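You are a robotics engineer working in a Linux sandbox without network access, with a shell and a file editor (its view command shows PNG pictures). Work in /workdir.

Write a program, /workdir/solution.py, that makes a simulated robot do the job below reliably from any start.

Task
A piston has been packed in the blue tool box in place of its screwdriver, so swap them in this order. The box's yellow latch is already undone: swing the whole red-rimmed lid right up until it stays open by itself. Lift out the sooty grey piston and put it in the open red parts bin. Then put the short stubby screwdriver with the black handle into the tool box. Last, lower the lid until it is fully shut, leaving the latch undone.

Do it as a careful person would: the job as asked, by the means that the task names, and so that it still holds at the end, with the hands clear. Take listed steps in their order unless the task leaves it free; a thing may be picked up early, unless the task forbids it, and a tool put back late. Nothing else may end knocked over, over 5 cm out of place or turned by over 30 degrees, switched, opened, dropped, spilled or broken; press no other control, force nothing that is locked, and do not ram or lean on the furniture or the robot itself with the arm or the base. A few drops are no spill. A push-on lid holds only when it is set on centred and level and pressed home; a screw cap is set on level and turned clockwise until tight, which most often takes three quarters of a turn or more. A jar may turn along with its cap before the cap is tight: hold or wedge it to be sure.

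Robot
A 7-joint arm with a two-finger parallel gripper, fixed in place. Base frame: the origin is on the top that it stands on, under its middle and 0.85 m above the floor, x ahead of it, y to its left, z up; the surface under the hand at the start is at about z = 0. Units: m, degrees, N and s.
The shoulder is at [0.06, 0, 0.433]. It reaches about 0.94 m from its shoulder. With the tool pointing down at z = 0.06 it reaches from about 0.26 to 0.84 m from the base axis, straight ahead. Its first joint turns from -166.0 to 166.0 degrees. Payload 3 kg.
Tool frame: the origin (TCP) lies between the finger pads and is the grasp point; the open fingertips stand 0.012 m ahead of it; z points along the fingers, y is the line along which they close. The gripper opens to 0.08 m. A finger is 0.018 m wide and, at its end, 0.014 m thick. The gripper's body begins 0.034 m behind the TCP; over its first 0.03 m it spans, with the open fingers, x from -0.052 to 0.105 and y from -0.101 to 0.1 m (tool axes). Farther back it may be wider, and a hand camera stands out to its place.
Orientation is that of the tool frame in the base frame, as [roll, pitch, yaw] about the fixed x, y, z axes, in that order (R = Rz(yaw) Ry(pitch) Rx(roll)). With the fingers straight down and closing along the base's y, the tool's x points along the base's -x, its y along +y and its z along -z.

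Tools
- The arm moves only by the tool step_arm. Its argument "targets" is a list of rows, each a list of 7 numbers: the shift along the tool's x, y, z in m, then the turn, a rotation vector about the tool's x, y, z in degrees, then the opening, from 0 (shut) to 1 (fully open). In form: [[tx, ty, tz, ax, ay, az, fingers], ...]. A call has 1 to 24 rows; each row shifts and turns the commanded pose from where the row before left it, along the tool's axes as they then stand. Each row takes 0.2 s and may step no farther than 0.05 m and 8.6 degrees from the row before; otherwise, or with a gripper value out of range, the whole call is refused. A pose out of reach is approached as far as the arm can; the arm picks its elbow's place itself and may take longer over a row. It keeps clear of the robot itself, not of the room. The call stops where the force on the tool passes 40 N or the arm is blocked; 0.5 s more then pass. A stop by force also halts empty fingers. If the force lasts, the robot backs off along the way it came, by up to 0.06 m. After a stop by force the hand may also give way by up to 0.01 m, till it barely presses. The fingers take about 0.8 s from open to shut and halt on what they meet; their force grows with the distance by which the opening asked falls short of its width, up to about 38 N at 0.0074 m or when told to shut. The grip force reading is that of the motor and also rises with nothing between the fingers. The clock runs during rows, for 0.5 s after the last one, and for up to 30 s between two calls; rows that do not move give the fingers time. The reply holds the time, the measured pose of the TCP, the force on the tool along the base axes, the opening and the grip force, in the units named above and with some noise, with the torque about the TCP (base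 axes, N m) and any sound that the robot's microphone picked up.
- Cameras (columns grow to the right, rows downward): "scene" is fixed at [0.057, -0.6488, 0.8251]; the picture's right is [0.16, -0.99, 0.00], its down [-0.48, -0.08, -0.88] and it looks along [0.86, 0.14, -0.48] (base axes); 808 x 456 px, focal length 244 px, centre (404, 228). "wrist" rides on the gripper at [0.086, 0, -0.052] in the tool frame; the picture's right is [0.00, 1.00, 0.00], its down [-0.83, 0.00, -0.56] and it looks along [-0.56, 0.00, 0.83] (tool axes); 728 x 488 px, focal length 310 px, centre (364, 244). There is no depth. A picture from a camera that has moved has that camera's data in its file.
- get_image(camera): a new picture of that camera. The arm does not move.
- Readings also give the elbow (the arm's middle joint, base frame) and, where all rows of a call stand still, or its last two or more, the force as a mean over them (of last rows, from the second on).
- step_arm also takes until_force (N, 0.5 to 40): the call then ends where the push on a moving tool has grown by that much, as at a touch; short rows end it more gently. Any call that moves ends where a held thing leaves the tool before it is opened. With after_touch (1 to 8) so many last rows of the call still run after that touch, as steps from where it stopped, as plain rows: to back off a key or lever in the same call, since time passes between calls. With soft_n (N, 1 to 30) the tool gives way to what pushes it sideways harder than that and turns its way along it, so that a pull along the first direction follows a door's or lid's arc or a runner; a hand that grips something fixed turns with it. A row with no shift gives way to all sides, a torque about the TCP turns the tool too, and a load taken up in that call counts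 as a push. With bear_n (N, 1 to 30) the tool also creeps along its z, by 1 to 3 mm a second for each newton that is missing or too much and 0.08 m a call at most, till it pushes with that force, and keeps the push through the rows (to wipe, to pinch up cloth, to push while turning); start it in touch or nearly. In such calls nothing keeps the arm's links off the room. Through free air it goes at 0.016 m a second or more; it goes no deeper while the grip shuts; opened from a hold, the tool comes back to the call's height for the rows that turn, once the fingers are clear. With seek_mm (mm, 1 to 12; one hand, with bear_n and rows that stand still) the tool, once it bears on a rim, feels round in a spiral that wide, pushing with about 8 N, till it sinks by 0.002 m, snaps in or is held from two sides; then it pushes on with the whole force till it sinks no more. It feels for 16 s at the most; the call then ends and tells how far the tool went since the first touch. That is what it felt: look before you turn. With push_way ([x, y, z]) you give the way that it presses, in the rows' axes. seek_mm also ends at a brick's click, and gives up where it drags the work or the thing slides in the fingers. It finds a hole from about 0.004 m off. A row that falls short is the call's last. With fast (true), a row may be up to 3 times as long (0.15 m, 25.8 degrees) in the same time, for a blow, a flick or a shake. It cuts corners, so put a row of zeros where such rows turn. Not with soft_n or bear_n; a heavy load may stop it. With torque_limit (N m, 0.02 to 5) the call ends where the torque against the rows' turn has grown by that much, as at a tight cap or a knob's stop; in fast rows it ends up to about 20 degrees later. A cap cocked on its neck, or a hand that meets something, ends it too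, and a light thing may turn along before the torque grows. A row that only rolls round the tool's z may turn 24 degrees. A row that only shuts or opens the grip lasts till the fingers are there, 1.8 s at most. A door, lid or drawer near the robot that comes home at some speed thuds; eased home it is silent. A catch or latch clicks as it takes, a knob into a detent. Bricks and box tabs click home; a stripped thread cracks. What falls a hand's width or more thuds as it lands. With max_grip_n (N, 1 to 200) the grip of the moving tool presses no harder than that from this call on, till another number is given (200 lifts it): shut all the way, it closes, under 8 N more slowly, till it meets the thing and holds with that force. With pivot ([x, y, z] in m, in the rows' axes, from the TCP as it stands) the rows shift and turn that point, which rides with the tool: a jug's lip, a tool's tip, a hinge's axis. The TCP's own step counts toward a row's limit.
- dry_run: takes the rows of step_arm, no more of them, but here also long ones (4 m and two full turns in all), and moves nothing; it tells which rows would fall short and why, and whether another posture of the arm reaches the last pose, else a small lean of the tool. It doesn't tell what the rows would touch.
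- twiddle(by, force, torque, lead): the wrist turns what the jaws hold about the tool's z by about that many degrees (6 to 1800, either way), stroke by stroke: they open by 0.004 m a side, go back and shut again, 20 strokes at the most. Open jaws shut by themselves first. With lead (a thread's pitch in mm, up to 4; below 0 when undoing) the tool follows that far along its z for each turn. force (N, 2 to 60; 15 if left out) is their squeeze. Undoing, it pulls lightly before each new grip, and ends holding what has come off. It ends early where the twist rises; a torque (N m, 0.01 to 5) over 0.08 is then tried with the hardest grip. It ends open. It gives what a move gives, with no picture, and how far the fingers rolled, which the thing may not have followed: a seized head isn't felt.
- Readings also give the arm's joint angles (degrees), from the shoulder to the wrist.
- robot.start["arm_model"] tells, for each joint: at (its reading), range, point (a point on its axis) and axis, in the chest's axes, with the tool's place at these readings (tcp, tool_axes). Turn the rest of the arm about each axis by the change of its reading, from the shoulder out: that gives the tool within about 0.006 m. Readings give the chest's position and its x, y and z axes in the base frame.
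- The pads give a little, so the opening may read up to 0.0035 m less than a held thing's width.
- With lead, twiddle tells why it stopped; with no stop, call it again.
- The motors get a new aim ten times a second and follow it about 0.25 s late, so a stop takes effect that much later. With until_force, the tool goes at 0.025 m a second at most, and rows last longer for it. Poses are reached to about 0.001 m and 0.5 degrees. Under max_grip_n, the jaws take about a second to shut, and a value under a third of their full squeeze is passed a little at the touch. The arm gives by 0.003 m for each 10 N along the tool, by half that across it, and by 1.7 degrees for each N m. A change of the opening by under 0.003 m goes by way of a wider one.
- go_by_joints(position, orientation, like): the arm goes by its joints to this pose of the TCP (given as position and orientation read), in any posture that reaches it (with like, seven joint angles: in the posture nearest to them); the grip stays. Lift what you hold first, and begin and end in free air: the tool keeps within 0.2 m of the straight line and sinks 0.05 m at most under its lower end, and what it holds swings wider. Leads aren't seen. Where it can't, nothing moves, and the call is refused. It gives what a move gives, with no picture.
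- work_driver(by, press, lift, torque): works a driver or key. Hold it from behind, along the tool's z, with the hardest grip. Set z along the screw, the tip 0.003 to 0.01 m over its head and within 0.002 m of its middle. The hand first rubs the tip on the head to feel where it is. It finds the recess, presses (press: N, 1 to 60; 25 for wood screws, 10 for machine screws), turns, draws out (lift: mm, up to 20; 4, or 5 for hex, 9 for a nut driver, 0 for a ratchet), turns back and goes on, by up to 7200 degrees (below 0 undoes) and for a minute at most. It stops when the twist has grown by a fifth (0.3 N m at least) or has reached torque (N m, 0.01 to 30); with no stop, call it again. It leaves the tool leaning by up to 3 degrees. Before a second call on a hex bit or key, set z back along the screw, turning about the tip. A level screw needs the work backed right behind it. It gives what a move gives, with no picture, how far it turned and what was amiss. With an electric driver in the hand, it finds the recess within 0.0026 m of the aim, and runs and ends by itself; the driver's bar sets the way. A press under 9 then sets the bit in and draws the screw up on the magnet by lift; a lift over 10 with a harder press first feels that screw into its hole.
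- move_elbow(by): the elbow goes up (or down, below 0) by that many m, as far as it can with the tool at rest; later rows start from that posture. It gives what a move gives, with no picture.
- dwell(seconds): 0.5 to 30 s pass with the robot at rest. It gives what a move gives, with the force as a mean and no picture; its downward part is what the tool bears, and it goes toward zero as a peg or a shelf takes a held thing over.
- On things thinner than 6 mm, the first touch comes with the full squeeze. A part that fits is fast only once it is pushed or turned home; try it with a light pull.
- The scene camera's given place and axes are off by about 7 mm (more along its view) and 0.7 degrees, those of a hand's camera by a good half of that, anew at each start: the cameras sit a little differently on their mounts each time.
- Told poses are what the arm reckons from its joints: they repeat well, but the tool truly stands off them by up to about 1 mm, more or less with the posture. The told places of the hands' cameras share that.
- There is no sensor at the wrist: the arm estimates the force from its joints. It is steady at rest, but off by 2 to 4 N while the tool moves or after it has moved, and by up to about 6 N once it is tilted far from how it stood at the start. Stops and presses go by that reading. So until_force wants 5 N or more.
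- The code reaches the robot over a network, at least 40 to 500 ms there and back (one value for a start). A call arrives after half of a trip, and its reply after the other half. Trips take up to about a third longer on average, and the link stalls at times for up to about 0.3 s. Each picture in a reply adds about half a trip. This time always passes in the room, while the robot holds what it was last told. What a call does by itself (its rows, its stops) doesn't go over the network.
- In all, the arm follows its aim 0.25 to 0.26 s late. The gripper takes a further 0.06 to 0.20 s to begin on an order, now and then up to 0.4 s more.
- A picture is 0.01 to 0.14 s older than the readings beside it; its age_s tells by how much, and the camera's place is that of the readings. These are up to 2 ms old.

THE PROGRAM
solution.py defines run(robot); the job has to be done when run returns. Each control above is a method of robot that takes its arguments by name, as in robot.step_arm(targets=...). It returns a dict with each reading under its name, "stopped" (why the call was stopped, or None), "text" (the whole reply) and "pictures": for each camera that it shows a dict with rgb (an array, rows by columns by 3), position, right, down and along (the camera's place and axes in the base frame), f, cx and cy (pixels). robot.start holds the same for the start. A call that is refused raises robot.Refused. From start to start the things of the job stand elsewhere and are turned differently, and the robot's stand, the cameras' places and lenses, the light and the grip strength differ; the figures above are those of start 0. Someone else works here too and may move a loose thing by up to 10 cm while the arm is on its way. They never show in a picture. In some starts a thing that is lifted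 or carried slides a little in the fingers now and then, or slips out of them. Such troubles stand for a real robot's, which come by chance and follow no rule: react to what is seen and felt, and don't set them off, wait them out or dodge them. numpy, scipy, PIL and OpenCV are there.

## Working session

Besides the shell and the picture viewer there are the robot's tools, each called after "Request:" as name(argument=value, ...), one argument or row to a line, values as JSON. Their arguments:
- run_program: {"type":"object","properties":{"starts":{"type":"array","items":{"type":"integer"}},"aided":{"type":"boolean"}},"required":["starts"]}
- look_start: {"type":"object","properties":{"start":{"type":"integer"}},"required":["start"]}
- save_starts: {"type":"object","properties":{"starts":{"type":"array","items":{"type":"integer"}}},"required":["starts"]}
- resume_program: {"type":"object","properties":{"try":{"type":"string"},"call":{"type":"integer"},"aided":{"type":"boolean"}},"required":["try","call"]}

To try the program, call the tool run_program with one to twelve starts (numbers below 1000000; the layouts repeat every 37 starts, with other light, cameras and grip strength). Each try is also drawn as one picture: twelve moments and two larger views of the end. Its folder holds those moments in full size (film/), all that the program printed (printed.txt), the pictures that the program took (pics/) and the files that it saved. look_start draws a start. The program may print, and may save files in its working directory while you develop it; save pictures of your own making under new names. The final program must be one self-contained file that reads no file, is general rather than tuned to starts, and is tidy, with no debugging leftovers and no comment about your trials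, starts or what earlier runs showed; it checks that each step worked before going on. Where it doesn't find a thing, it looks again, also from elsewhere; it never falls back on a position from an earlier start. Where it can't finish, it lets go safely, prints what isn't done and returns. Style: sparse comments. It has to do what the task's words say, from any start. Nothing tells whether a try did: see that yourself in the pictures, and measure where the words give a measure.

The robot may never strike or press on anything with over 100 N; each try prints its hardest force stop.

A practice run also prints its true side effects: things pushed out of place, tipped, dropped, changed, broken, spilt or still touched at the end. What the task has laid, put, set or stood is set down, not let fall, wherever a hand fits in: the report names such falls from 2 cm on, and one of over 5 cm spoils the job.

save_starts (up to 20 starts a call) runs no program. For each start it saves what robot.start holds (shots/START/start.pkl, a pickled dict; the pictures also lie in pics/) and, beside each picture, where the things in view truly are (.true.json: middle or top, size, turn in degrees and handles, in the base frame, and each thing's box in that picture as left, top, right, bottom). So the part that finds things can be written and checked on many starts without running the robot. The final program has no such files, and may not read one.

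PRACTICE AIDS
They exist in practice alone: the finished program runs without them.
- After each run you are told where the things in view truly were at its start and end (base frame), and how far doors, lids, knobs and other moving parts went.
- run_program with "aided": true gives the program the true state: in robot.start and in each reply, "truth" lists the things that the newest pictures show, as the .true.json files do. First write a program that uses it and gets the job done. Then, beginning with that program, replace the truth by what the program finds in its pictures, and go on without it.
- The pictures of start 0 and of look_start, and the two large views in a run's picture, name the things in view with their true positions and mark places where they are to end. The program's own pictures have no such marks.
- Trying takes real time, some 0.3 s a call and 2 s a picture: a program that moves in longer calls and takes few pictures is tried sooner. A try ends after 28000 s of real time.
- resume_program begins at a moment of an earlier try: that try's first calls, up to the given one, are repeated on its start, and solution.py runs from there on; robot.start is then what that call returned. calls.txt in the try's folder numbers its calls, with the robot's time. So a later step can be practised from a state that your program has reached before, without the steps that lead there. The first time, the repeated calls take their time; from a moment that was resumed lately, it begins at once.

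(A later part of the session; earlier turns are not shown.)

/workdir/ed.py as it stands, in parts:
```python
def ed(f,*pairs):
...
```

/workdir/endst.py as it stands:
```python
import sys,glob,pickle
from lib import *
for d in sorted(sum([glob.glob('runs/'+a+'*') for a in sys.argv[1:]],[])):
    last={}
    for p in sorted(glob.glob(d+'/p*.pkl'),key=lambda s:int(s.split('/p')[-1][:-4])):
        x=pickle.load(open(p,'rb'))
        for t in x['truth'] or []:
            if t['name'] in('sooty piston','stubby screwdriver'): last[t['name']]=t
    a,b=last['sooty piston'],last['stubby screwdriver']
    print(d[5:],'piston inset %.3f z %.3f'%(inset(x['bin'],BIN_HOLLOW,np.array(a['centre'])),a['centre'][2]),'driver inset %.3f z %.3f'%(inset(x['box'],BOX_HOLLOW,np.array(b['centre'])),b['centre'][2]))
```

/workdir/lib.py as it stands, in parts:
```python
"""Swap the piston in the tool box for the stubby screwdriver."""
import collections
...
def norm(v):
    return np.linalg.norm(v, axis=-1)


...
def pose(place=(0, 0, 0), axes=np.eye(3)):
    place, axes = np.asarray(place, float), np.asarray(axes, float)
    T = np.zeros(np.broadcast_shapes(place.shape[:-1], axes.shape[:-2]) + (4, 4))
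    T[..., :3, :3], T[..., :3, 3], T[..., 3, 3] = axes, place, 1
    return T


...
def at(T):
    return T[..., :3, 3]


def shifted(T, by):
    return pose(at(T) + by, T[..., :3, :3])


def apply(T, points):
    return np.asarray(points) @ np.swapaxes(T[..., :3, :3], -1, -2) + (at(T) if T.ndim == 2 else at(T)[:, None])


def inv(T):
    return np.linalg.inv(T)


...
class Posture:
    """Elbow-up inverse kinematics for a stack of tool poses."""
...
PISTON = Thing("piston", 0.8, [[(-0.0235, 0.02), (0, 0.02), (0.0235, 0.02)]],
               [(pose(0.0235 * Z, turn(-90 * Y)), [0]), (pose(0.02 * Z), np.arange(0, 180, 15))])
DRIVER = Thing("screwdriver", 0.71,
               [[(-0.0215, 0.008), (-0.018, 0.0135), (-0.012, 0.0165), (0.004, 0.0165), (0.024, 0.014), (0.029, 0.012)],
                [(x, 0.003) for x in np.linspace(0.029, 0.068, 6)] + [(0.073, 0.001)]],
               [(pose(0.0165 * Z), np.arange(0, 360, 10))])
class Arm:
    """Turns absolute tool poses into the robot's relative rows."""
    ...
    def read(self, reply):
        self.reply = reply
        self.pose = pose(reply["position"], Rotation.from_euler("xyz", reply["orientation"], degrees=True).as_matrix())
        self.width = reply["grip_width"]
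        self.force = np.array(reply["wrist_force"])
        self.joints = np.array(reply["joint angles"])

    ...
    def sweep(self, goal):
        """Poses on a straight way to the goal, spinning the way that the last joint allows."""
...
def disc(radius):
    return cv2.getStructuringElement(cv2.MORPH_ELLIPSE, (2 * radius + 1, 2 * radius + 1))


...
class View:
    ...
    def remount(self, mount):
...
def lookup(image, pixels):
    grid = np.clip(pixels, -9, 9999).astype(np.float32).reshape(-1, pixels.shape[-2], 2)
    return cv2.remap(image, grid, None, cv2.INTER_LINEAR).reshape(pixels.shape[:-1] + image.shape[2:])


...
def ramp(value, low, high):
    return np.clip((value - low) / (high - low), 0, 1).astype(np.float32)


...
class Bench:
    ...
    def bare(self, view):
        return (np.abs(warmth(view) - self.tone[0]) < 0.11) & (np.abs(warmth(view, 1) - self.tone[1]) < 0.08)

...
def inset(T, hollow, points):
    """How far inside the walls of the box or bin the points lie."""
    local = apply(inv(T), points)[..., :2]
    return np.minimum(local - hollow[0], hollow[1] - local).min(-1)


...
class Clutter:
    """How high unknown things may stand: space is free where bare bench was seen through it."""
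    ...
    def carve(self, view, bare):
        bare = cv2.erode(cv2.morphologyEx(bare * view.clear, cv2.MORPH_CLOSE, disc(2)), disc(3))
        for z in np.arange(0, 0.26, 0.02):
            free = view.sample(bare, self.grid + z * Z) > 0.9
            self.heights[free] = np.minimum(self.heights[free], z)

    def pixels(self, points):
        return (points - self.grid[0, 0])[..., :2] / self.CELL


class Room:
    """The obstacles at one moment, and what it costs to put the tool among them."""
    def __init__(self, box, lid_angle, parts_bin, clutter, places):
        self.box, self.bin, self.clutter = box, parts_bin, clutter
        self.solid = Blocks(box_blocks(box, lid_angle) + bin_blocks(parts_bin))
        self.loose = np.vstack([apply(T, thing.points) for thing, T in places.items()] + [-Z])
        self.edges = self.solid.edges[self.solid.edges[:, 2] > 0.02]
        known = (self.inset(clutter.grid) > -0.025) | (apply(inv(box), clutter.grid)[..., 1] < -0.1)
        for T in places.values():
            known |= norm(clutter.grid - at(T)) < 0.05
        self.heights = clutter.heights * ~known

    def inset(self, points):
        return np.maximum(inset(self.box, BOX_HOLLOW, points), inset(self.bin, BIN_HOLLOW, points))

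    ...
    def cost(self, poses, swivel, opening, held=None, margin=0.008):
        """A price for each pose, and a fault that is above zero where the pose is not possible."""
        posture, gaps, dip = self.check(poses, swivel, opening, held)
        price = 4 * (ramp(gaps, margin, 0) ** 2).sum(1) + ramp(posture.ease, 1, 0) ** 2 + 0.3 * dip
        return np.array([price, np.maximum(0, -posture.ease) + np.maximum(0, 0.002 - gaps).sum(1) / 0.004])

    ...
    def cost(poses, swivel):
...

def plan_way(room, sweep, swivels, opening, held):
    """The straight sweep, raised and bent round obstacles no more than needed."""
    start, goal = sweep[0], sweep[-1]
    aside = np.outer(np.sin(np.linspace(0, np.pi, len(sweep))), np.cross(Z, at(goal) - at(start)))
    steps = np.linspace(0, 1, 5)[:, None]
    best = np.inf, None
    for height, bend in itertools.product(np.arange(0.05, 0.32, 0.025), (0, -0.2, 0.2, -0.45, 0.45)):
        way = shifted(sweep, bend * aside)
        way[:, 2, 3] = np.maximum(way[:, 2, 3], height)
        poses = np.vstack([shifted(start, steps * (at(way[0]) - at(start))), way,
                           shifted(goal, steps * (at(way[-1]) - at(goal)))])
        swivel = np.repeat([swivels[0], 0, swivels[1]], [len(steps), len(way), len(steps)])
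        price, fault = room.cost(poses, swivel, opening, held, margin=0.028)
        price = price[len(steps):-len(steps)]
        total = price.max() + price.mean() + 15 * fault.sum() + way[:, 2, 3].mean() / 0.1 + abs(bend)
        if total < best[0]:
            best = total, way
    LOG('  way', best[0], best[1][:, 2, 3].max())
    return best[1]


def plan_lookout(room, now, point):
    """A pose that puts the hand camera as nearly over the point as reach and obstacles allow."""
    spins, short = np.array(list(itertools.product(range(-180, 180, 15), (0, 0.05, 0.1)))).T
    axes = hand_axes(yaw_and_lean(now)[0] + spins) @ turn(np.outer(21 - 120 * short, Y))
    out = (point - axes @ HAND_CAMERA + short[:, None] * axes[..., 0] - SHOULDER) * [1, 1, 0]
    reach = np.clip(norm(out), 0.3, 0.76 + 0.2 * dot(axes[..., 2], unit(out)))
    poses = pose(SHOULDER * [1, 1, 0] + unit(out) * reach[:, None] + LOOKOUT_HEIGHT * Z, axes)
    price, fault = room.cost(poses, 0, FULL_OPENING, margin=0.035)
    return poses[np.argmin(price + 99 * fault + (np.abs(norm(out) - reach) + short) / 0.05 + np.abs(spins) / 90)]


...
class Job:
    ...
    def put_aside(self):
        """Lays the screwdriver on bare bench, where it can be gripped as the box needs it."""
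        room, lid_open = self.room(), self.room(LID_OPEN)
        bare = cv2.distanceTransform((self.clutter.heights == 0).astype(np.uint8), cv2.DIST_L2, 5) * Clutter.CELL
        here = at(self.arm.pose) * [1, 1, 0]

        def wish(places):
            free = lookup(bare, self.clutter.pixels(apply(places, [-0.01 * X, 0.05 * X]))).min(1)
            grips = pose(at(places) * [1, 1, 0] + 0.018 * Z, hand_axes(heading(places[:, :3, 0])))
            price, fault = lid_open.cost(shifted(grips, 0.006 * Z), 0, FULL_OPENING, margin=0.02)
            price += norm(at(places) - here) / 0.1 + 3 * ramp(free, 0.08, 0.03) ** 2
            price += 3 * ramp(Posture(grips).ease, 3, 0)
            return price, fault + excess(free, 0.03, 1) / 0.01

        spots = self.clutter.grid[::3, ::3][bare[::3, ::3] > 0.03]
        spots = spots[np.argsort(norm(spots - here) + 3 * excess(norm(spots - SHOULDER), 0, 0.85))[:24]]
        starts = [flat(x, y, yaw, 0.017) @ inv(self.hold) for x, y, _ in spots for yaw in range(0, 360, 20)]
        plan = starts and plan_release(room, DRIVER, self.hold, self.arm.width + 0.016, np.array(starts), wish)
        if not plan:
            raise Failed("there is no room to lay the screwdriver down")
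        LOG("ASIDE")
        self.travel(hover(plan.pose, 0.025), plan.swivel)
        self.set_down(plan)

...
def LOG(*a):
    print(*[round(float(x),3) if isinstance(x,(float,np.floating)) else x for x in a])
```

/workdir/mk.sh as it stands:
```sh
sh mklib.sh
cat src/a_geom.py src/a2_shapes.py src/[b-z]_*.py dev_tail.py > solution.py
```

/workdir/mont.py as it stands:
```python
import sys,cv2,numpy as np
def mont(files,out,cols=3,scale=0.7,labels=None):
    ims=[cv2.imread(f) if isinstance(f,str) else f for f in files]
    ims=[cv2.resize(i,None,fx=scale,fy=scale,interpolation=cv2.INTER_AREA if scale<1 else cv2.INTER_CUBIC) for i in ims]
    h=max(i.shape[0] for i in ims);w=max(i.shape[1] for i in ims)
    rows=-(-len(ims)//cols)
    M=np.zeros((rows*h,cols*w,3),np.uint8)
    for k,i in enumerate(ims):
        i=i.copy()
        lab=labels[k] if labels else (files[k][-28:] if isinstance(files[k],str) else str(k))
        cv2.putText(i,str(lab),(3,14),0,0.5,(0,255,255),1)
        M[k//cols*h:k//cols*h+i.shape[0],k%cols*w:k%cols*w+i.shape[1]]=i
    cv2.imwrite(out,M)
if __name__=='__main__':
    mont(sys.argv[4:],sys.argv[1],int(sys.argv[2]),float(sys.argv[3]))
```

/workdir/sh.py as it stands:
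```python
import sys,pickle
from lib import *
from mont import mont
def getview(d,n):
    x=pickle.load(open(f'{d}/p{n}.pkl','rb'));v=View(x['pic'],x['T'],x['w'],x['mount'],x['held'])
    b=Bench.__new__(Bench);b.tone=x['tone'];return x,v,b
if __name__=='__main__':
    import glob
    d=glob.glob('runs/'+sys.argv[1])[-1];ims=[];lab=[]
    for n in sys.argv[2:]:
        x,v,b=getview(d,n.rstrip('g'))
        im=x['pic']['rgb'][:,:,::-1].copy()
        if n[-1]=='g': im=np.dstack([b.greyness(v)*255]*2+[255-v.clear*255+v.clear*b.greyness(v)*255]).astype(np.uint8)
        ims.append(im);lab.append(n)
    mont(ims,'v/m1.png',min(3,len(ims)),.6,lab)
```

```bash
cd /workdir && cp src/e_plan.py /tmp/e_plan_old.py && python3 - <<'E'
from ed import ed
ed('e_plan.py',
('def plan_way(','def plan_lookout'),
'''def plan_way(room, sweep, swivels, opening, held):
    """The straight sweep, raised and bent no more than needed; a load stays over open bench."""
    def raised(poses, height):
        return shifted(poses, np.outer(np.maximum(0, height - poses[..., 2, 3]), Z))

    heights = np.arange(0.05, 0.32, 0.025)
    ends = sum(np.maximum.accumulate(room.cost(raised(end, heights), swivel, opening, held)[1])
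               for end, swivel in zip(sweep[[0, -1]], swivels))
    aside = np.outer(np.sin(np.linspace(0, np.pi, len(sweep))), np.cross(Z, at(sweep[-1]) - at(sweep[0])))
    best = np.inf, None
    for (height, end_fault), bend in itertools.product(zip(heights, ends), (0, -0.15, 0.15, -0.3, 0.3, -0.5, 0.5)):
        way = raised(shifted(sweep, bend * aside), height)
        price, fault = room.cost(way, 0, opening, held, margin=0.028)
        if held is not None:
            price += 1.5 * ramp(lookup(room.open_bench, room.clutter.pixels(at(way))), 0.09, 0.0)
        total = price.max() + price.mean() + 15 * (fault.sum() + end_fault) + way[:, 2, 3].mean() / 0.1 + abs(bend)
        if total < best[0]:
            best = total, way
    LOG('  way', best[0], best[1][:, 2, 3].max())
    return best[1]


''',
'''        known = (self.inset(clutter.grid) > -0.025) | (apply(inv(box), clutter.grid)[..., 1] < -0.1)
''','''        known = self.inset(clutter.grid) > -0.025
''',
'''        self.heights = clutter.heights * ~known
''','''        self.heights = clutter.heights * ~known * (apply(inv(box), clutter.grid)[..., 1] > -0.1)
        self.open_bench = clutter.depth(cv2.morphologyEx(np.uint8(known | (clutter.heights == 0)), cv2.MORPH_CLOSE, disc(2)))
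''',
'''    def pixels(self, points):
''','''    def depth(self, area):
        return cv2.distanceTransform(np.uint8(area), cv2.DIST_L2, 5) * self.CELL

    def pixels(self, points):
''')
ed('f_job.py','cv2.distanceTransform((self.clutter.heights == 0).astype(np.uint8), cv2.DIST_L2, 5) * Clutter.CELL','self.clutter.depth(self.clutter.heights == 0)')
E
cat ed.py; grep -n "def plan_lookout" -B4 src/e_plan.py; sh mk.sh
cat > t_way.py <<'E'
import glob,pickle,sys,re
import lib
from lib import *
from sh import getview
from mont import mont
lib.LOG=lambda *a:None
src=open('/tmp/e_plan_old.py').read();old=dict(vars(lib));exec(src[src.index('def plan_way'):src.index('def plan_lookout')],old)
ims=[];lab=[]
for d in sorted(sum([glob.glob('runs/'+a) for a in sys.argv[1:]],[])):
    C=None;prev=None;draw=[]
    N=len(glob.glob(d+'/p*.pkl'));xl,_,b=getview(d,N)
    C=Clutter(at(xl['box']))
    for n in range(1,N+1):
        x,v,_=getview(d,n);v.remount(xl['mount'])
        if x['held'] is not None and prev['held'] is None:
            pl={(PISTON if 'piston' in t['name'] else DRIVER):pose(t['centre']) for t in prev['truth'] if t['name'] in('sooty piston','stubby screwdriver') and norm((at(prev['T'])-t['centre'])[:2])>.08}
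            room=Room(x['box'],x['lid'],x['bin'],C,pl)
            a=Arm.__new__(Arm);a.aim=shifted(prev['T'],-0.095*Z);a.joints=Posture(a.aim).joints[0]
            sw=a.sweep(x['T'])
            draw+=[(f(room,sw,(0,0),x['w'],x['held']),c) for f,c in((old['plan_way'],(0,0,255)),(plan_way,(0,255,0)))]
        C.carve(v,b.bare(v));prev=x
    im=cv2.cvtColor(np.uint8(np.clip(room.open_bench/0.09,0,1)*200),cv2.COLOR_GRAY2BGR);k=5
    im=cv2.resize(im,None,fx=k,fy=k,interpolation=cv2.INTER_NEAREST)
    P=lambda p:np.int32((C.pixels(p)+.5)*k)
    for p in P(room.solid.edges): im[p[1],p[0]]=(255,0,0)
    for w,c in draw: cv2.polylines(im,[P(at(w))],False,c,2 if c[2] else 1)
    im=im[::-1][150:470,250:650].copy()
    ims.append(im);lab.append(d[14:]+' '+' '.join('%.2f'%w[:,2,3].max() for w,c in draw))
mont(ims,'v/m1.png',4,.85,lab)
E
python3 t_way.py '017*' '018*'
```

```text
def ed(f,*pairs):
    p='/workdir/src/'+f;s=open(p).read()
    for a,b in zip(pairs[::2],pairs[1::2]):
        if isinstance(a,tuple):
            i=s.index(a[0]);j=s.index(a[1],i+1) if a[1] else len(s);s=s[:i]+b+s[j:]
        else:
            assert a in s,a
            s=s.replace(a,b)
    open(p,'w').write(s)
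326-    LOG('  way', best[0], best[1][:, 2, 3].max())
327-    return best[1]
328-
329-
330:def plan_lookout(room, now, point):
```

View /workdir/v/m1.png

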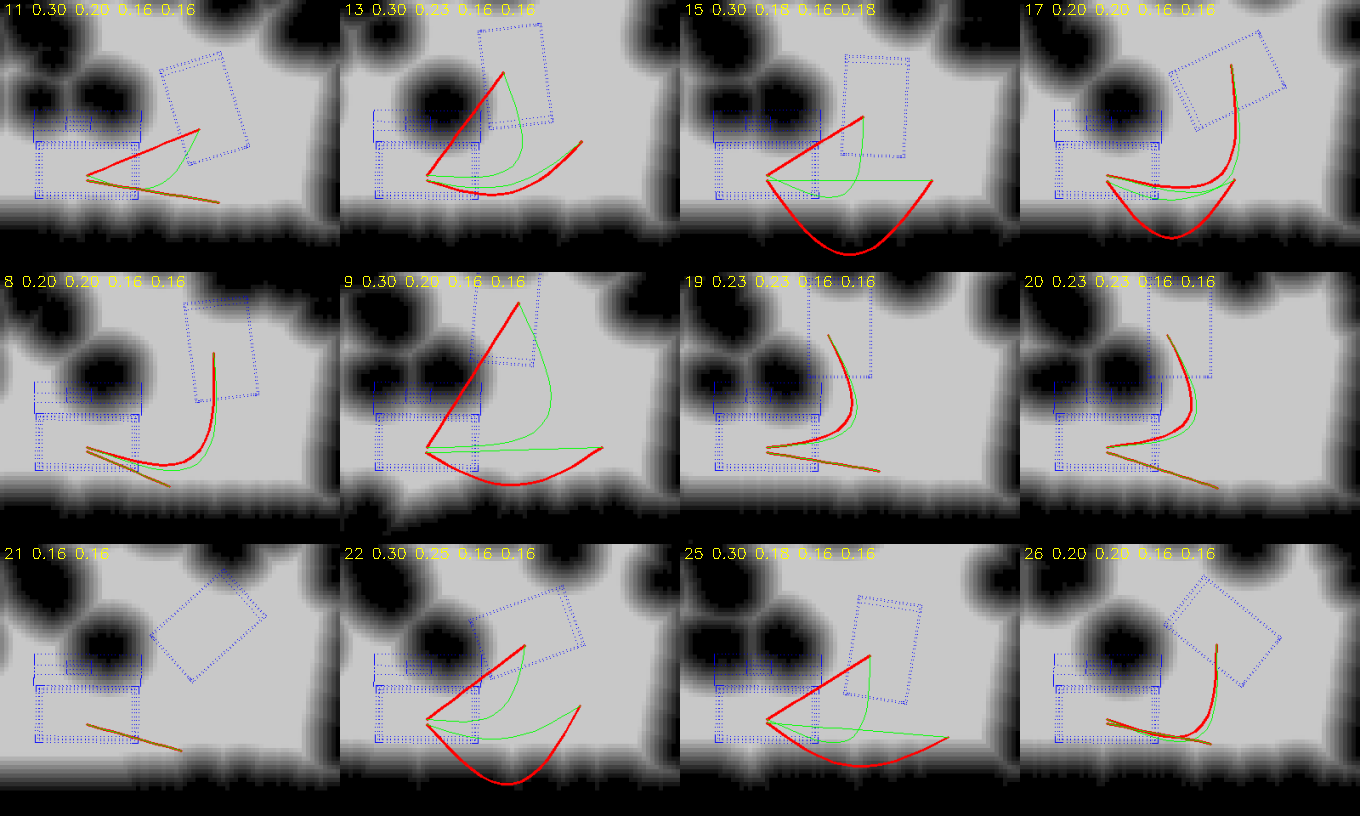

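```bash
cd /workdir && sed -i "s/^        C.carve(v,b.bare(v));prev=x/            print(d[5:],[(round(w[:,2,3].max(),3),np.round(room.check(w,0,x['w'],x['held'])[1].min(0)*1000).astype(int).tolist()) for w,c in draw[-1:]])\n&/" t_way.py && python3 t_way.py '016*' '017*' '018*'
```

```text
016_start1 [(np.float64(0.225), [28, 79, 405, 801, 27, 30, 42])]
016_start1 [(np.float64(0.159), [33, 32, 264, 1497, 30, 30, 29])]
016_start10 [(np.float64(0.2), [25, 67, 356, 1050, 25, 30, 41])]
016_start10 [(np.float64(0.159), [45, 26, 266, 1476, 30, 30, 26])]
016_start30 [(np.float64(0.2), [23, 70, 358, 1050, 23, 30, 40])]
016_start30 [(np.float64(0.175), [51, 32, 308, 1331, 30, 30, 31])]
016_start33 [(np.float64(0.225), [25, 80, 410, 800, 24, 30, 45])]
016_start33 [(np.float64(0.159), [32, 26, 224, 1492, 30, 30, 30])]
016_start4 [(np.float64(0.225), [40, 80, 398, 812, 30, 30, 51])]
016_start4 [(np.float64(0.175), [24, 48, 312, 1300, 25, 30, 31])]
016_start5 [(np.float64(0.2), [50, 67, 359, 1050, 30, 30, 41])]
016_start5 [(np.float64(0.165), [26, 34, 220, 1456, 26, 30, 22])]
016_start7 [(np.float64(0.225), [31, 83, 398, 815, 28, 30, 47])]
016_start7 [(np.float64(0.175), [25, 47, 313, 1301, 26, 30, 31])]
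017_start11 [(np.float64(0.2), [25, 68, 360, 1050, 24, 30, 41])]
017_start11 [(np.float64(0.159), [43, 34, 265, 1466, 30, 30, 30])]
017_start13 [(np.float64(0.225), [33, 79, 407, 800, 30, 30, 56])]
017_start13 [(np.float64(0.159), [29, 35, 266, 1477, 29, 30, 29])]
017_start15 [(np.float64(0.179), [24, 54, 312, 1300, 24, 30, 26])]
017_start15 [(np.float64(0.175), [56, 51, 314, 1301, 30, 30, 33])]
017_start17 [(np.float64(0.2), [50, 69, 350, 1050, 30, 30, 23])]
017_start17 [(np.float64(0.161), [48, 40, 268, 1439, 30, 30, 31])]
017_start8 [(np.float64(0.202), [43, 52, 317, 1107, 30, 30, 30])]
017_start8 [(np.float64(0.16), [46, 32, 264, 1485, 30, 30, 29])]
017_start9 [(np.float64(0.2), [44, 66, 359, 1051, 30, 30, 41])]
017_start9 [(np.float64(0.163), [29, 28, 267, 1422, 29, 30, 26])]
018_start19 [(np.float64(0.225), [25, 79, 410, 801, 24, 30, 47])]
018_start19 [(np.float64(0.159), [49, 29, 266, 1470, 30, 30, 30])]
018_start20 [(np.float64(0.225), [26, 80, 410, 800, 25, 30, 45])]
018_start20 [(np.float64(0.16), [24, 21, 216, 1484, 24, 30, 22])]
018_start21 [(np.float64(0.16), [48, 37, 266, 1470, 30, 30, 29])]
018_start22 [(np.float64(0.25), [44, 93, 456, 550, 30, 30, 69])]
018_start22 [(np.float64(0.159), [25, 32, 223, 1469, 25, 30, 24])]
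018_start25 [(np.float64(0.179), [28, 32, 264, 1402, 28, 30, 23])]
018_start25 [(np.float64(0.161), [39, 28, 263, 1510, 30, 30, 31])]
018_start26 [(np.float64(0.2), [36, 69, 364, 1050, 30, 30, 43])]
018_start26 [(np.float64(0.16), [46, 27, 264, 1475, 30, 30, 29])]
```

Request:
run_program(
  starts=[27,28,31,32,34,35],
  aided=true,
)

```text
start 27: the program ran to its end; ended at 450 s after 172 calls; force stops 0; side effects: none; picture: runs/019_start27/film.png
truly, at the start (base frame, m): tool box lid middle [0.55, 0.004, 0.096], turned to -0.0 degrees (shut 0.0, open 100.0); stubby screwdriver middle [0.849, 0.069, 0.017], turned 51.0 degrees; lid middle [0.59, 0.51, 0.216], turned 10.0 degrees; degreaser bottle trigger middle [0.241, 0.29, 0.18], turned to -0.0 degrees (shut 0.0, open 20.0); measuring jug middle [0.47, 0.3, 0.073], turned 20.0 degrees; bottom right small-parts cabinet drawer middle [0.196, 0.545, 0.449], slid to 0.0 (shut 0.0, open 0.125); degreaser bottle middle [0.27, 0.3, 0.112], turned 20.0 degrees; third right small-parts cabinet drawer middle [0.196, 0.545, 0.522], slid to 0.0 (shut 0.0, open 0.125); motor oil bottle middle [0.59, 0.51, 0.112], turned 10.0 degrees; kitchen scale tare button middle [0.405, 0.404, 0.019], slid to -0.0 (shut 0.0, open 0.002); new air filter middle [0.45, 0.15, 0.027], turned 4.0 degrees; second right small-parts cabinet drawer middle [0.196, 0.545, 0.595], slid to 0.0 (shut 0.0, open 0.125); ultrasonic bath plug middle [0.25, 0.618, 0.16], turned 0.0 degrees; new spark plug middle [0.28, 0.16, 0.044], turned 0.0 degrees; kitchen scale middle [0.35, 0.49, 0.009], turned 0.0 degrees; open grease tin middle [0.59, 0.16, 0.018], turned 0.0 degrees
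truly, at the end (base frame, m): tool box lid middle [0.551, 0.007, 0.096], turned to -0.0 degrees (shut 0.0, open 100.0); sooty piston middle [0.675, 0.25, 0.028], turned -61.0 degrees; parts bin top [0.72, 0.27, 0.004], turned 0.0 degrees; clear organiser cover middle [0.552, 0.006, 0.118], turned to -0.0 degrees (shut 0.0, open 85.0); left red clip middle [0.575, -0.063, 0.104], turned to -0.0 degrees (shut 0.0, open 80.0); yellow latch middle [0.53, -0.09, 0.102], turned to 79.5 degrees (shut 0.0, open 80.0); right red clip middle [0.625, -0.063, 0.104], turned to -0.0 degrees (shut 0.0, open 80.0); blue tool box middle [0.551, 0.003, 0.044], turned 0.0 degrees; open grease tin middle [0.59, 0.16, 0.018], turned 0.0 degrees; new air filter middle [0.45, 0.15, 0.027], turned 4.0 degrees; measuring jug middle [0.47, 0.3, 0.073], turned 20.0 degrees; new spark plug middle [0.28, 0.16, 0.044], turned 0.0 degrees; parts bin middle [0.72, 0.27, 0.063], turned 0.0 degrees; spark plug stand middle [0.28, 0.16, 0.011], turned 0.0 degrees
truly, parts that move: tool box lid turns from 0 (shut) to 100 (open) degrees: -0 at the start, -0 to 100 on the way, -0 at the end; degreaser bottle trigger turns from 0 (shut) to 20 (open) degrees: -0 at the start, -0 to -0 on the way, -0 at the end; bottom right small-parts cabinet drawer slides from 0 (shut) to 125 (open) mm: 0 at the start, 0 to 0 on the way, 0 at the end; third right small-parts cabinet drawer slides from 0 (shut) to 125 (open) mm: 0 at the start, 0 to 0 on the way, 0 at the end; kitchen scale tare button slides from 0 (shut) to 2 (open) mm: -0 at the start, -0 to -0 on the way, -0 at the end; second right small-parts cabinet drawer slides from 0 (shut) to 125 (open) mm: 0 at the start, 0 to 0 on the way, 0 at the end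; clear organiser cover turns from 0 (shut) to 85 (open) degrees: -0 at the start, -0 to 0.4 on the way, -0 at the end; left red clip turns from 0 (shut) to 80 (open) degrees: -0 at the start, -0 to -0 on the way, -0 at the end

start 28: the program ran to its end; ended at 242 s after 93 calls; force stops 0; side effects: none; picture: runs/019_start28/film.png
truly, at the start (base frame, m): tool box lid middle [0.55, 0.004, 0.096], turned to -0.0 degrees (shut 0.0, open 100.0); stubby screwdriver middle [0.732, -0.017, 0.017], turned 5.0 degrees; yellow latch middle [0.529, -0.093, 0.102], turned to 79.8 degrees (shut 0.0, open 80.0); left red clip middle [0.574, -0.066, 0.104], turned to -0.0 degrees (shut 0.0, open 80.0); clear organiser cover middle [0.551, 0.004, 0.118], turned to -0.0 degrees (shut 0.0, open 85.0); right red clip middle [0.624, -0.066, 0.104], turned to -0.0 degrees (shut 0.0, open 80.0); blue tool box middle [0.55, 0.0, 0.044], turned 0.0 degrees
truly, at the end (base frame, m): tool box lid middle [0.548, 0.009, 0.096], turned to -0.0 degrees (shut 0.0, open 100.0); clear organiser cover middle [0.549, 0.009, 0.118], turned to -0.0 degrees (shut 0.0, open 85.0); left red clip middle [0.572, -0.061, 0.104], turned to -0.0 degrees (shut 0.0, open 80.0); yellow latch middle [0.527, -0.088, 0.102], turned to 79.8 degrees (shut 0.0, open 80.0); right red clip middle [0.622, -0.061, 0.104], turned to -0.0 degrees (shut 0.0, open 80.0); blue tool box middle [0.548, 0.005, 0.044], turned 0.0 degrees; new air filter middle [0.45, 0.15, 0.027], turned 4.0 degrees; open grease tin middle [0.59, 0.16, 0.018], turned 0.0 degrees; measuring jug middle [0.47, 0.3, 0.073], turned 20.0 degrees; parts bin middle [0.751, 0.205, 0.063], turned 4.0 degrees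; new spark plug middle [0.28, 0.16, 0.044], turned 0.0 degrees; spark plug stand middle [0.28, 0.16, 0.011], turned 0.0 degrees
truly, parts that move: tool box lid turns from 0 (shut) to 100 (open) degrees: -0 at the start, -0 to 100 on the way, -0 at the end; yellow latch turns from 0 (shut) to 80 (open) degrees: 79.8 at the start, 79.6 to 80 on the way, 79.8 at the end; left red clip turns from 0 (shut) to 80 (open) degrees: -0 at the start, -0 to 0.1 on the way, -0 at the end; clear organiser cover turns from 0 (shut) to 85 (open) degrees: -0 at the start, -0 to 0.4 on the way, -0 at the end; right red clip turns from 0 (shut) to 80 (open) degrees: -0 at the start, -0 to 0.1 on the way, -0 at the end; degreaser bottle trigger turns from 0 (shut) to 20 (open) degrees: -0 at the start, -0 to -0 on the way, -0 at the end; kitchen scale tare button slides from 0 (shut) to 2 (open) mm: -0 at the start, -0 to -0 on the way, -0 at the end

start 31: the program ran to its end; ended at 401 s after 143 calls; force stops 0; side effects: none; picture: runs/019_start31/film.png
truly, at the start (base frame, m): tool box lid middle [0.55, 0.004, 0.096], turned to -0.0 degrees (shut 0.0, open 100.0); stubby screwdriver middle [0.864, -0.033, 0.017], turned -124.0 degrees; degreaser bottle trigger middle [0.241, 0.29, 0.18], turned to -0.0 degrees (shut 0.0, open 20.0); degreaser bottle middle [0.27, 0.3, 0.112], turned 20.0 degrees; measuring jug middle [0.47, 0.3, 0.073], turned 20.0 degrees; clear organiser cover middle [0.551, 0.004, 0.118], turned to -0.0 degrees (shut 0.0, open 85.0); new spark plug middle [0.28, 0.16, 0.044], turned 0.0 degrees; new air filter middle [0.45, 0.15, 0.027], turned 4.0 degrees; bottom right small-parts cabinet drawer middle [0.196, 0.545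, 0.449], slid to 0.0 (shut 0.0, open 0.125); third right small-parts cabinet drawer middle [0.196, 0.545, 0.522], slid to 0.0 (shut 0.0, open 0.125); spark plug stand middle [0.28, 0.16, 0.011], turned 0.0 degrees; second right small-parts cabinet drawer middle [0.196, 0.545, 0.595], slid to 0.0 (shut 0.0, open 0.125); yellow latch middle [0.529, -0.093, 0.102], turned to 79.8 degrees (shut 0.0, open 80.0); left red clip middle [0.574, -0.066, 0.104], turned to -0.0 degrees (shut 0.0, open 80.0)
truly, at the end (base frame, m): tool box lid middle [0.545, 0.005, 0.096], turned to -0.0 degrees (shut 0.0, open 100.0); clear organiser cover middle [0.547, 0.005, 0.118], turned to -0.0 degrees (shut 0.0, open 85.0); left red clip middle [0.568, -0.064, 0.104], turned to 0.0 degrees (shut 0.0, open 80.0); yellow latch middle [0.523, -0.091, 0.102], turned to 79.4 degrees (shut 0.0, open 80.0); right red clip middle [0.618, -0.065, 0.104], turned to 0.0 degrees (shut 0.0, open 80.0); blue tool box middle [0.545, 0.002, 0.044], turned -1.0 degrees; new air filter middle [0.45, 0.15, 0.027], turned 4.0 degrees; open grease tin middle [0.59, 0.16, 0.018], turned 0.0 degrees; measuring jug middle [0.47, 0.3, 0.073], turned 20.0 degrees; new spark plug middle [0.28, 0.16, 0.044], turned 0.0 degrees; parts bin middle [0.797, 0.207, 0.063], turned 14.0 degrees; spark plug stand middle [0.28, 0.16, 0.011], turned 0.0 degrees
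truly, parts that move: tool box lid turns from 0 (shut) to 100 (open) degrees: -0 at the start, -0 to 100 on the way, -0 at the end; degreaser bottle trigger turns from 0 (shut) to 20 (open) degrees: -0 at the start, -0 to -0 on the way, -0 at the end; clear organiser cover turns from 0 (shut) to 85 (open) degrees: -0 at the start, -0 to 0.4 on the way, -0 at the end; bottom right small-parts cabinet drawer slides from 0 (shut) to 125 (open) mm: 0 at the start, 0 to 0 on the way, 0 at the end; third right small-parts cabinet drawer slides from 0 (shut) to 125 (open) mm: 0 at the start, 0 to 0 on the way, 0 at the end; second right small-parts cabinet drawer slides from 0 (shut) to 125 (open) mm: 0 at the start, 0 to 0 on the way, 0 at the end; yellow latch turns from 0 (shut) to 80 (open) degrees: 79.8 at the start, 79.4 to 80 on the way, 79.4 at the end; left red clip turns from 0 (shut) to 80 (open) degrees: -0 at the start, -0 to -0 on the way, 0 at the end

start 32: the program ran to its end; ended at 355 s after 146 calls; force stops 0; side effects: piston was dropped, not set down; sooty piston was let fall 9 cm into its place; picture: runs/019_start32/film.png
truly, at the start (base frame, m): tool box lid middle [0.45, 0.004, 0.096], turned to -0.0 degrees (shut 0.0, open 100.0); stubby screwdriver middle [0.837, 0.111, 0.017], turned -116.0 degrees; lid middle [0.49, 0.51, 0.216], turned 10.0 degrees; measuring jug middle [0.37, 0.3, 0.073], turned 20.0 degrees; bottom right small-parts cabinet drawer middle [0.096, 0.545, 0.449], slid to 0.0 (shut 0.0, open 0.125); degreaser bottle middle [0.17, 0.3, 0.112], turned 20.0 degrees; third right small-parts cabinet drawer middle [0.096, 0.545, 0.522], slid to 0.0 (shut 0.0, open 0.125); new air filter middle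 [0.35, 0.15, 0.027], turned 4.0 degrees; second right small-parts cabinet drawer middle [0.096, 0.545, 0.595], slid to 0.0 (shut 0.0, open 0.125); clear organiser cover middle [0.451, 0.004, 0.118], turned to -0.0 degrees (shut 0.0, open 85.0); motor oil bottle middle [0.49, 0.51, 0.112], turned 10.0 degrees; kitchen scale tare button middle [0.305, 0.404, 0.019], slid to -0.0 (shut 0.0, open 0.002); new spark plug middle [0.18, 0.16, 0.044], turned 0.0 degrees; open grease tin middle [0.49, 0.16, 0.018], turned 0.0 degrees
truly, at the end (base frame, m): tool box lid middle [0.4, 0.108, 0.156], turned to 100.0 degrees (shut 0.0, open 100.0); sooty piston middle [0.455, 0.044, 0.028], turned -168.0 degrees; parts bin top [0.62, 0.27, 0.004], turned 0.0 degrees; stubby screwdriver middle [0.837, 0.111, 0.017], turned -116.0 degrees; blue tool box top [0.41, 0.021, 0.004], turned 7.0 degrees; left red clip middle [0.422, 0.131, 0.222], turned to -0.0 degrees (shut 0.0, open 80.0); yellow latch middle [0.377, 0.128, 0.25], turned to 79.4 degrees (shut 0.0, open 80.0); clear organiser cover middle [0.399, 0.13, 0.152], turned to 0.4 degrees (shut 0.0, open 85.0); blue tool box middle [0.411, 0.017, 0.044], turned 7.0 degrees; open grease tin middle [0.49, 0.16, 0.018], turned 0.0 degrees
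truly, parts that move: tool box lid turns from 0 (shut) to 100 (open) degrees: -0 at the start, -0 to 100 on the way, 100 at the end; bottom right small-parts cabinet drawer slides from 0 (shut) to 125 (open) mm: 0 at the start, 0 to 0 on the way, 0 at the end; third right small-parts cabinet drawer slides from 0 (shut) to 125 (open) mm: 0 at the start, 0 to 0 on the way, 0 at the end; second right small-parts cabinet drawer slides from 0 (shut) to 125 (open) mm: 0 at the start, 0 to 0 on the way, 0 at the end; clear organiser cover turns from 0 (shut) to 85 (open) degrees: -0 at the start, -0 to 0.4 on the way, 0.4 at the end; kitchen scale tare button slides from 0 (shut) to 2 (open) mm: -0 at the start, -0 to -0 on the way, -0 at the end; left red clip turns from 0 (shut) to 80 (open) degrees: -0 at the start, -0 to -0 on the way, -0 at the end; right red clip turns from 0 (shut) to 80 (open) degrees: -0 at the start, -0 to -0 on the way, -0 at the end
Stopped because the piston was not found. Not done: put the piston into the parts bin; put the screwdriver into the tool box; shut the lid.

start 34: the program ran to its end; ended at 256 s after 100 calls; force stops 0; side effects: none; picture: runs/019_start34/film.png
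truly, at the start (base frame, m): tool box lid middle [0.45, 0.004, 0.096], turned to -0.0 degrees (shut 0.0, open 100.0); stubby screwdriver middle [0.912, -0.092, 0.017], turned -28.0 degrees; yellow latch middle [0.429, -0.093, 0.102], turned to 79.8 degrees (shut 0.0, open 80.0); left red clip middle [0.474, -0.066, 0.104], turned to -0.0 degrees (shut 0.0, open 80.0); clear organiser cover middle [0.451, 0.004, 0.118], turned to -0.0 degrees (shut 0.0, open 85.0); right red clip middle [0.524, -0.066, 0.104], turned to -0.0 degrees (shut 0.0, open 80.0); blue tool box middle [0.45, 0.0, 0.044], turned 0.0 degrees
truly, at the end (base frame, m): tool box lid middle [0.447, 0.004, 0.096], turned to -0.0 degrees (shut 0.0, open 100.0); sooty piston middle [0.843, 0.147, 0.028], turned 23.0 degrees; clear organiser cover middle [0.448, 0.004, 0.118], turned to -0.0 degrees (shut 0.0, open 85.0); left red clip middle [0.471, -0.065, 0.104], turned to -0.0 degrees (shut 0.0, open 80.0); yellow latch middle [0.426, -0.092, 0.102], turned to 79.7 degrees (shut 0.0, open 80.0); right red clip middle [0.521, -0.065, 0.104], turned to -0.0 degrees (shut 0.0, open 80.0); blue tool box middle [0.447, 0.001, 0.044], turned 0.0 degrees; new air filter middle [0.35, 0.15, 0.027], turned 4.0 degrees; open grease tin middle [0.49, 0.16, 0.018], turned 0.0 degrees; measuring jug middle [0.37, 0.3, 0.073], turned 20.0 degrees; new spark plug middle [0.18, 0.16, 0.044], turned 0.0 degrees; spark plug stand middle [0.18, 0.16, 0.011], turned 0.0 degrees
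truly, parts that move: tool box lid turns from 0 (shut) to 100 (open) degrees: -0 at the start, -0 to 100 on the way, -0 at the end; yellow latch turns from 0 (shut) to 80 (open) degrees: 79.8 at the start, 79.7 to 80 on the way, 79.7 at the end; left red clip turns from 0 (shut) to 80 (open) degrees: -0 at the start, -0 to -0 on the way, -0 at the end; clear organiser cover turns from 0 (shut) to 85 (open) degrees: -0 at the start, -0 to 0.4 on the way, -0 at the end; right red clip turns from 0 (shut) to 80 (open) degrees: -0 at the start, -0 to -0 on the way, -0 at the end; degreaser bottle trigger turns from 0 (shut) to 20 (open) degrees: -0 at the start, -0 to -0 on the way, -0 at the end; kitchen scale tare button slides from 0 (shut) to 2 (open) mm: -0 at the start, -0 to -0 on the way, -0 at the end

start 35: the program ran to its end; ended at 316 s after 113 calls; force stops 0; side effects: none; picture: runs/019_start35/film.png
truly, at the start (base frame, m): tool box lid middle [0.55, 0.004, 0.096], turned to -0.0 degrees (shut 0.0, open 100.0); stubby screwdriver middle [0.769, 0.023, 0.017], turned 1.0 degrees; measuring jug middle [0.47, 0.3, 0.073], turned 20.0 degrees; degreaser bottle middle [0.27, 0.3, 0.112], turned 20.0 degrees; lid middle [0.59, 0.51, 0.216], turned 10.0 degrees; clear organiser cover middle [0.551, 0.004, 0.118], turned to -0.0 degrees (shut 0.0, open 85.0); bottom right small-parts cabinet drawer middle [0.196, 0.545, 0.449], slid to 0.0 (shut 0.0, open 0.125); new air filter middle [0.45, 0.15, 0.027], turned 4.0 degrees; third right small-parts cabinet drawer middle [0.196, 0.545, 0.522], slid to 0.0 (shut 0.0, open 0.125); new spark plug middle [0.28, 0.16, 0.044], turned 0.0 degrees; second right small-parts cabinet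 drawer middle [0.196, 0.545, 0.595], slid to 0.0 (shut 0.0, open 0.125); open grease tin middle [0.59, 0.16, 0.018], turned 0.0 degrees
truly, at the end (base frame, m): tool box lid middle [0.55, -0.001, 0.096], turned to -0.0 degrees (shut 0.0, open 100.0); sooty piston middle [0.814, 0.26, 0.028], turned 90.0 degrees; clear organiser cover middle [0.551, -0.002, 0.118], turned to -0.0 degrees (shut 0.0, open 85.0); left red clip middle [0.574, -0.071, 0.104], turned to -0.0 degrees (shut 0.0, open 80.0); yellow latch middle [0.528, -0.098, 0.102], turned to 78.7 degrees (shut 0.0, open 80.0); right red clip middle [0.624, -0.071, 0.104], turned to -0.0 degrees (shut 0.0, open 80.0); blue tool box middle [0.55, -0.005, 0.044], turned 0.0 degrees; new air filter middle [0.45, 0.15, 0.027], turned 4.0 degrees; open grease tin middle [0.59, 0.16, 0.018], turned 0.0 degrees; measuring jug middle [0.47, 0.3, 0.073], turned 20.0 degrees; new spark plug middle [0.28, 0.16, 0.044], turned 0.0 degrees; parts bin middle [0.769, 0.233, 0.063], turned 178.0 degrees; spark plug stand middle [0.28, 0.16, 0.011], turned 0.0 degrees
truly, parts that move: tool box lid turns from 0 (shut) to 100 (open) degrees: -0 at the start, -0 to 100 on the way, -0 at the end; clear organiser cover turns from 0 (shut) to 85 (open) degrees: -0 at the start, -0 to 0.4 on the way, -0 at the end; bottom right small-parts cabinet drawer slides from 0 (shut) to 125 (open) mm: 0 at the start, 0 to 0 on the way, 0 at the end; third right small-parts cabinet drawer slides from 0 (shut) to 125 (open) mm: 0 at the start, 0 to 0 on the way, 0 at the end; second right small-parts cabinet drawer slides from 0 (shut) to 125 (open) mm: 0 at the start, 0 to 0 on the way, 0 at the end; left red clip turns from 0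 (shut) to 80 (open) degrees: -0 at the start, -0 to -0 on the way, -0 at the end; right red clip turns from 0 (shut) to 80 (open) degrees: -0 at the start, -0 to -0 on the way, -0 at the end; yellow latch turns from 0 (shut) to 80 (open) degrees: 79.8 at the start, 77.5 to 79.8 on the way, 78.7 at the end
```

```bash
cd /workdir && python3 sm.py 019; python3 endst.py 019
```

```text
019_start27 s?[0.55]@9 s?[0.53]@10 s?[0.54]@13 s?[0.51]@14 s?[0.56]@15 s?[0.52]@16 pick-p@22[0.4 -0.5 0] w39.3 put.81(1 -1 0.2) pick-s@25[0.6 -0.1 0] w35.8 STOP@213:clock: 212.8 SETBACK:a thing slipped out RAKE 3.1 0.0700 -0.0900 pick-s@29[0.8 1.6 -6] RAKE 0.0073 0.0500 -0.0900 pick-s@31(moved 3 7°)[-1.4 1.6 -15] RAKE 0.8256 0.0400 -0.0800 pick-s@33[1.0 1.2 -11] pick-s@35[0.1 1.1 -8] w35.0 put.80(-0 2 0.1) 
019_start28 pick-p@11[-1.0 0.3 0] w39.6 put.81(1 -1 -0.1) pick-s@14[0.0 1.3 -0] w35.5 put.65(0 3 0.1) 
019_start31 pick-p@15[-1.3 -0.6 0] w39.8 STOP@160:clock: 160.5 SETBACK:a thing slipped out pick-p@21[-1.9 -0.6 -0] w39.1 put.78(1 -1 -0.2) pick-s@24[0.1 -0.8 -4] w37.2 ASIDE STOP@297:clock: 297.1 SETBACK:a thing slipped out pick-s@27[-1.1 0.1 1] w34.8 put.63(-0 4 0.1) way40.7@28 
019_start32 pick-p@11[-1.1 -1.6 0] w0.0 SETBACK:the fingers closed on pick-p@15[-1.3 -2.1 0] w46.9 way24.0@15 SETBACK:a thing slipped out Stopped because the piston was not found. Not done: put the piston into the parts bin; put the screwdriver into the tool box; shut the lid.
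019_start34 pick-p@11[-1.9 -0.6 0] w39.7 put.79(1 -2 -0.4) pick-s@14[-1.9 0.7 -1] w35.7 put.80(0 1 -0.1) STOP@201:clock: 201.1 short(3 -0 11 F-2 -4 -1) FEEL 0.0109 0.0022 
019_start35 pick-p@11[1.5 -1.9 0] w39.6 put.70(-0 0 -0.0) STOP@146:clock: 146.0 pick-s@14[1.2 -1.1 -0] w36.3 ASIDE pick-s@16[1.0 -2.0 1] w34.2 put.66(1 1 0.1) way39.2@17 
019_start27 piston inset 0.025 z 0.028 driver inset 0.059 z 0.018
019_start28 piston inset 0.024 z 0.028 driver inset 0.056 z 0.021
019_start31 piston inset 0.028 z 0.028 driver inset 0.057 z 0.020
019_start32 piston inset -0.115 z 0.028 driver inset -0.321 z 0.017
019_start34 piston inset 0.028 z 0.028 driver inset 0.055 z 0.020
019_start35 piston inset 0.027 z 0.028 driver inset 0.058 z 0.020
```

```bash
cd /workdir && grep -v "joint\|chest\|grip_\|truth stubby" runs/019_start32/log.txt | awk '/look 12/{f=1} f' | head -52 | cut -c1-140; sed -n 52,75p runs/019_start32/calls.txt | tr '\n' ';'; python3 sh.py 019_start32 14 15 16 17 18 19
```

```text
140 look 12 0.4467 -0.0224 0.2999 89.2
140    truth sooty piston [0.534, -0.003, 0.028] -7.0 0
140 shut 0.3590 0.2577
140 open 1.1 0.9319
140 box 0.4474 -0.0027 0.0000 -0.8267 100.0
140   way 3.1 0.3100
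144 look 13 0.4491 0.0530 0.3102 89.0
144    truth sooty piston [0.534, -0.003, 0.028] -7.0 0
144   grey piston 0.5337 -0.0053 0.0275 15.9 0.91 | 0.5382 -0.0052 0.0240 73.5 0.77 | 0.1763 0.1508 0.0200 179.7 0.52 |
144   way 3.1 0.3100
148 look 14 0.5346 0.0556 0.3105 89.1
148    truth sooty piston [0.534, -0.003, 0.028] -7.0 0
148   grey piston 0.5330 -0.0056 0.0275 17.7 0.92 | 0.5339 -0.0086 0.0240 93.0 0.76 |
148   search 0.7111 0.0000 0.0000 0.5859 0.2518 0.0414 -0.0629 -4.1 19.3
148   search 22.5 0.0000 15.5 0.5408 -0.0060 0.0552 89.0 -0.1198 -3.8
148   search 13.0 0.0000 20.7 0.5377 -0.0057 0.0521 88.5 0.0088 -9.6
148   search 14.7 0.0000 15.6 0.5496 0.0015 0.0627 89.0 0.1605 10.5
148   way 2.6 0.3100
170 elbow 20.7 7.7
172 elbow 20.7 19.4
172 look 15 0.5349 -0.0058 0.1899 88.7
172    truth sooty piston [0.534, -0.003, 0.028] -7.0 0
172   grey piston 0.5327 -0.0051 0.0275 -5.1 0.90 | 0.5340 0.0027 0.0240 105.9 0.73 |
172 pick piston -0.0003 0.0005 0.0000 0.0000 0.5327 -0.0051 0.0275 -5.1
182 lowered -0.0008 -0.0001 -0.0006 -1.1 1.1 -1.4
188 gripped 0.0469 0.0001 0.0000 0.0245 -0.0053 -0.0000 -1.0000 4.0 -0.8000 2.2
191   search 0.0226 0.0000 0.0000 0.5923 0.2615 0.0522 2.5 0.1793 0.4240
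191   way 24.0 0.2500
198 SETBACK a thing slipped out of the fingers
200   way 2.6 0.3000
202 elbow 0.0000 8.6
204 elbow 0.0000 4.0
206 elbow 0.0000 -0.0172
209 look 16 0.4464 -0.0231 0.2994 89.1
209    truth sooty piston [0.455, 0.044, 0.028] -168.0 180
209 shut 0.3569 0.3747
209 open 1.1 0.8977
209 box 0.4091 0.0164 0.0000 6.8 100.0
209   way 3.0 0.3000
212 look 17 0.4110 -0.0033 0.2999 96.7
212    truth sooty piston [0.455, 0.044, 0.028] -168.0 180
212 shut 0.4294 0.1896
212 open 1.1 0.9294
212 box 0.4095 0.0156 0.0000 6.7 100.0
212   way 3.0 0.3100
216 look 18 0.5264 0.0568 0.3099 96.6
216    truth sooty piston [0.455, 0.044, 0.028] -168.0 180
216   grey piston 0.4519 0.0435 0.0275 -21.3 0.71 | 0.4481 0.0479 0.0240 -79.8 0.59 | 0.5840 -0.1560 0.0200 1.8 0.49 |
216   way 3.1 0.3100
219 look 19 0.4286 0.1009 0.3099 111.9
219    truth sooty piston [0.455, 0.044, 0.028] -168.0 180
219   grey piston 0.4531 0.0422 0.0275 -21.3 0.67 | 0.4525 0.0433 0.0240 126.0 0.52 |
52 140.8 s get_image;53 143.9 s step_arm;54 144.4 s get_image;55 147.7 s step_arm;56 148.2 s get_image;57 166.3 s step_arm;58 167.7 s step_arm;59 169.6 s go_by_joints;60 171.6 s go_by_joints;61 172.1 s get_image;62 173.9 s step_arm;63 179.7 s step_arm;64 182.3 s step_arm;65 188.5 s step_arm;66 190.8 s step_arm;67 197.5 s step_arm;68 198.9 s step_arm;69 200.4 s step_arm;70 202.4 s go_by_joints;71 204.0 s go_by_joints;72 205.7 s go_by_joints;73 207.1 s step_arm;74 209.2 s step_arm;75 209.8 s get_image;
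```

View /workdir/v/m1.png

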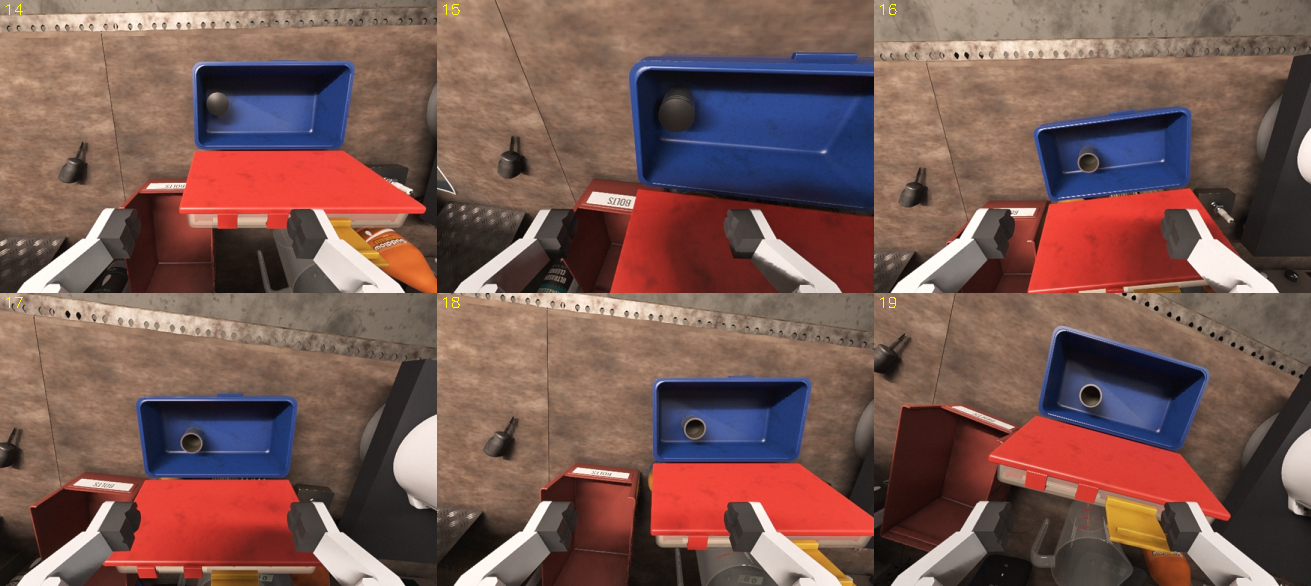

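```bash
cd /workdir && cat crop.py; python3 crop.py 019_start32:16,17,18,19,20,21
```

```text
import glob,sys
from sh import *
ims=[];lab=[]
for a in sys.argv[1:]:
  d,ns=a.split(':')
  for n in ns.split(','):
    x,v,b=getview('runs/'+d,n)
    t=[t for t in x['truth'] if 'stubby' in t['name']]
    if not t: continue
    t=t[0]
    T=flat(*t['handles'][0][:2],t['yaw'],t['handles'][0][2])
    c=v.project(np.array(t['centre'])).round().astype(int)
    im=x['pic']['rgb'][:,:,::-1].copy();g=np.dstack([b.greyness(v)*255]*2+[255-v.clear*255+v.clear*b.greyness(v)*255]).astype(np.uint8)
    s=2
    for I,l in((im,''),(g,'g')):
        I=cv2.resize(cv2.getRectSubPix(I,(170,170),tuple(map(float,c))),None,fx=s,fy=s,interpolation=cv2.INTER_CUBIC)
        if l:
          for part in DRIVER.parts:
            cv2.polylines(I,[cv2.convexHull(((v.project(apply(T,part))-c+85)*s).astype(np.int32))],True,(0,255,0),1)
        ims.append(I);lab.append(d[-2:]+':'+n)
mont(ims,'v/m1.png',4,.8,lab)
```

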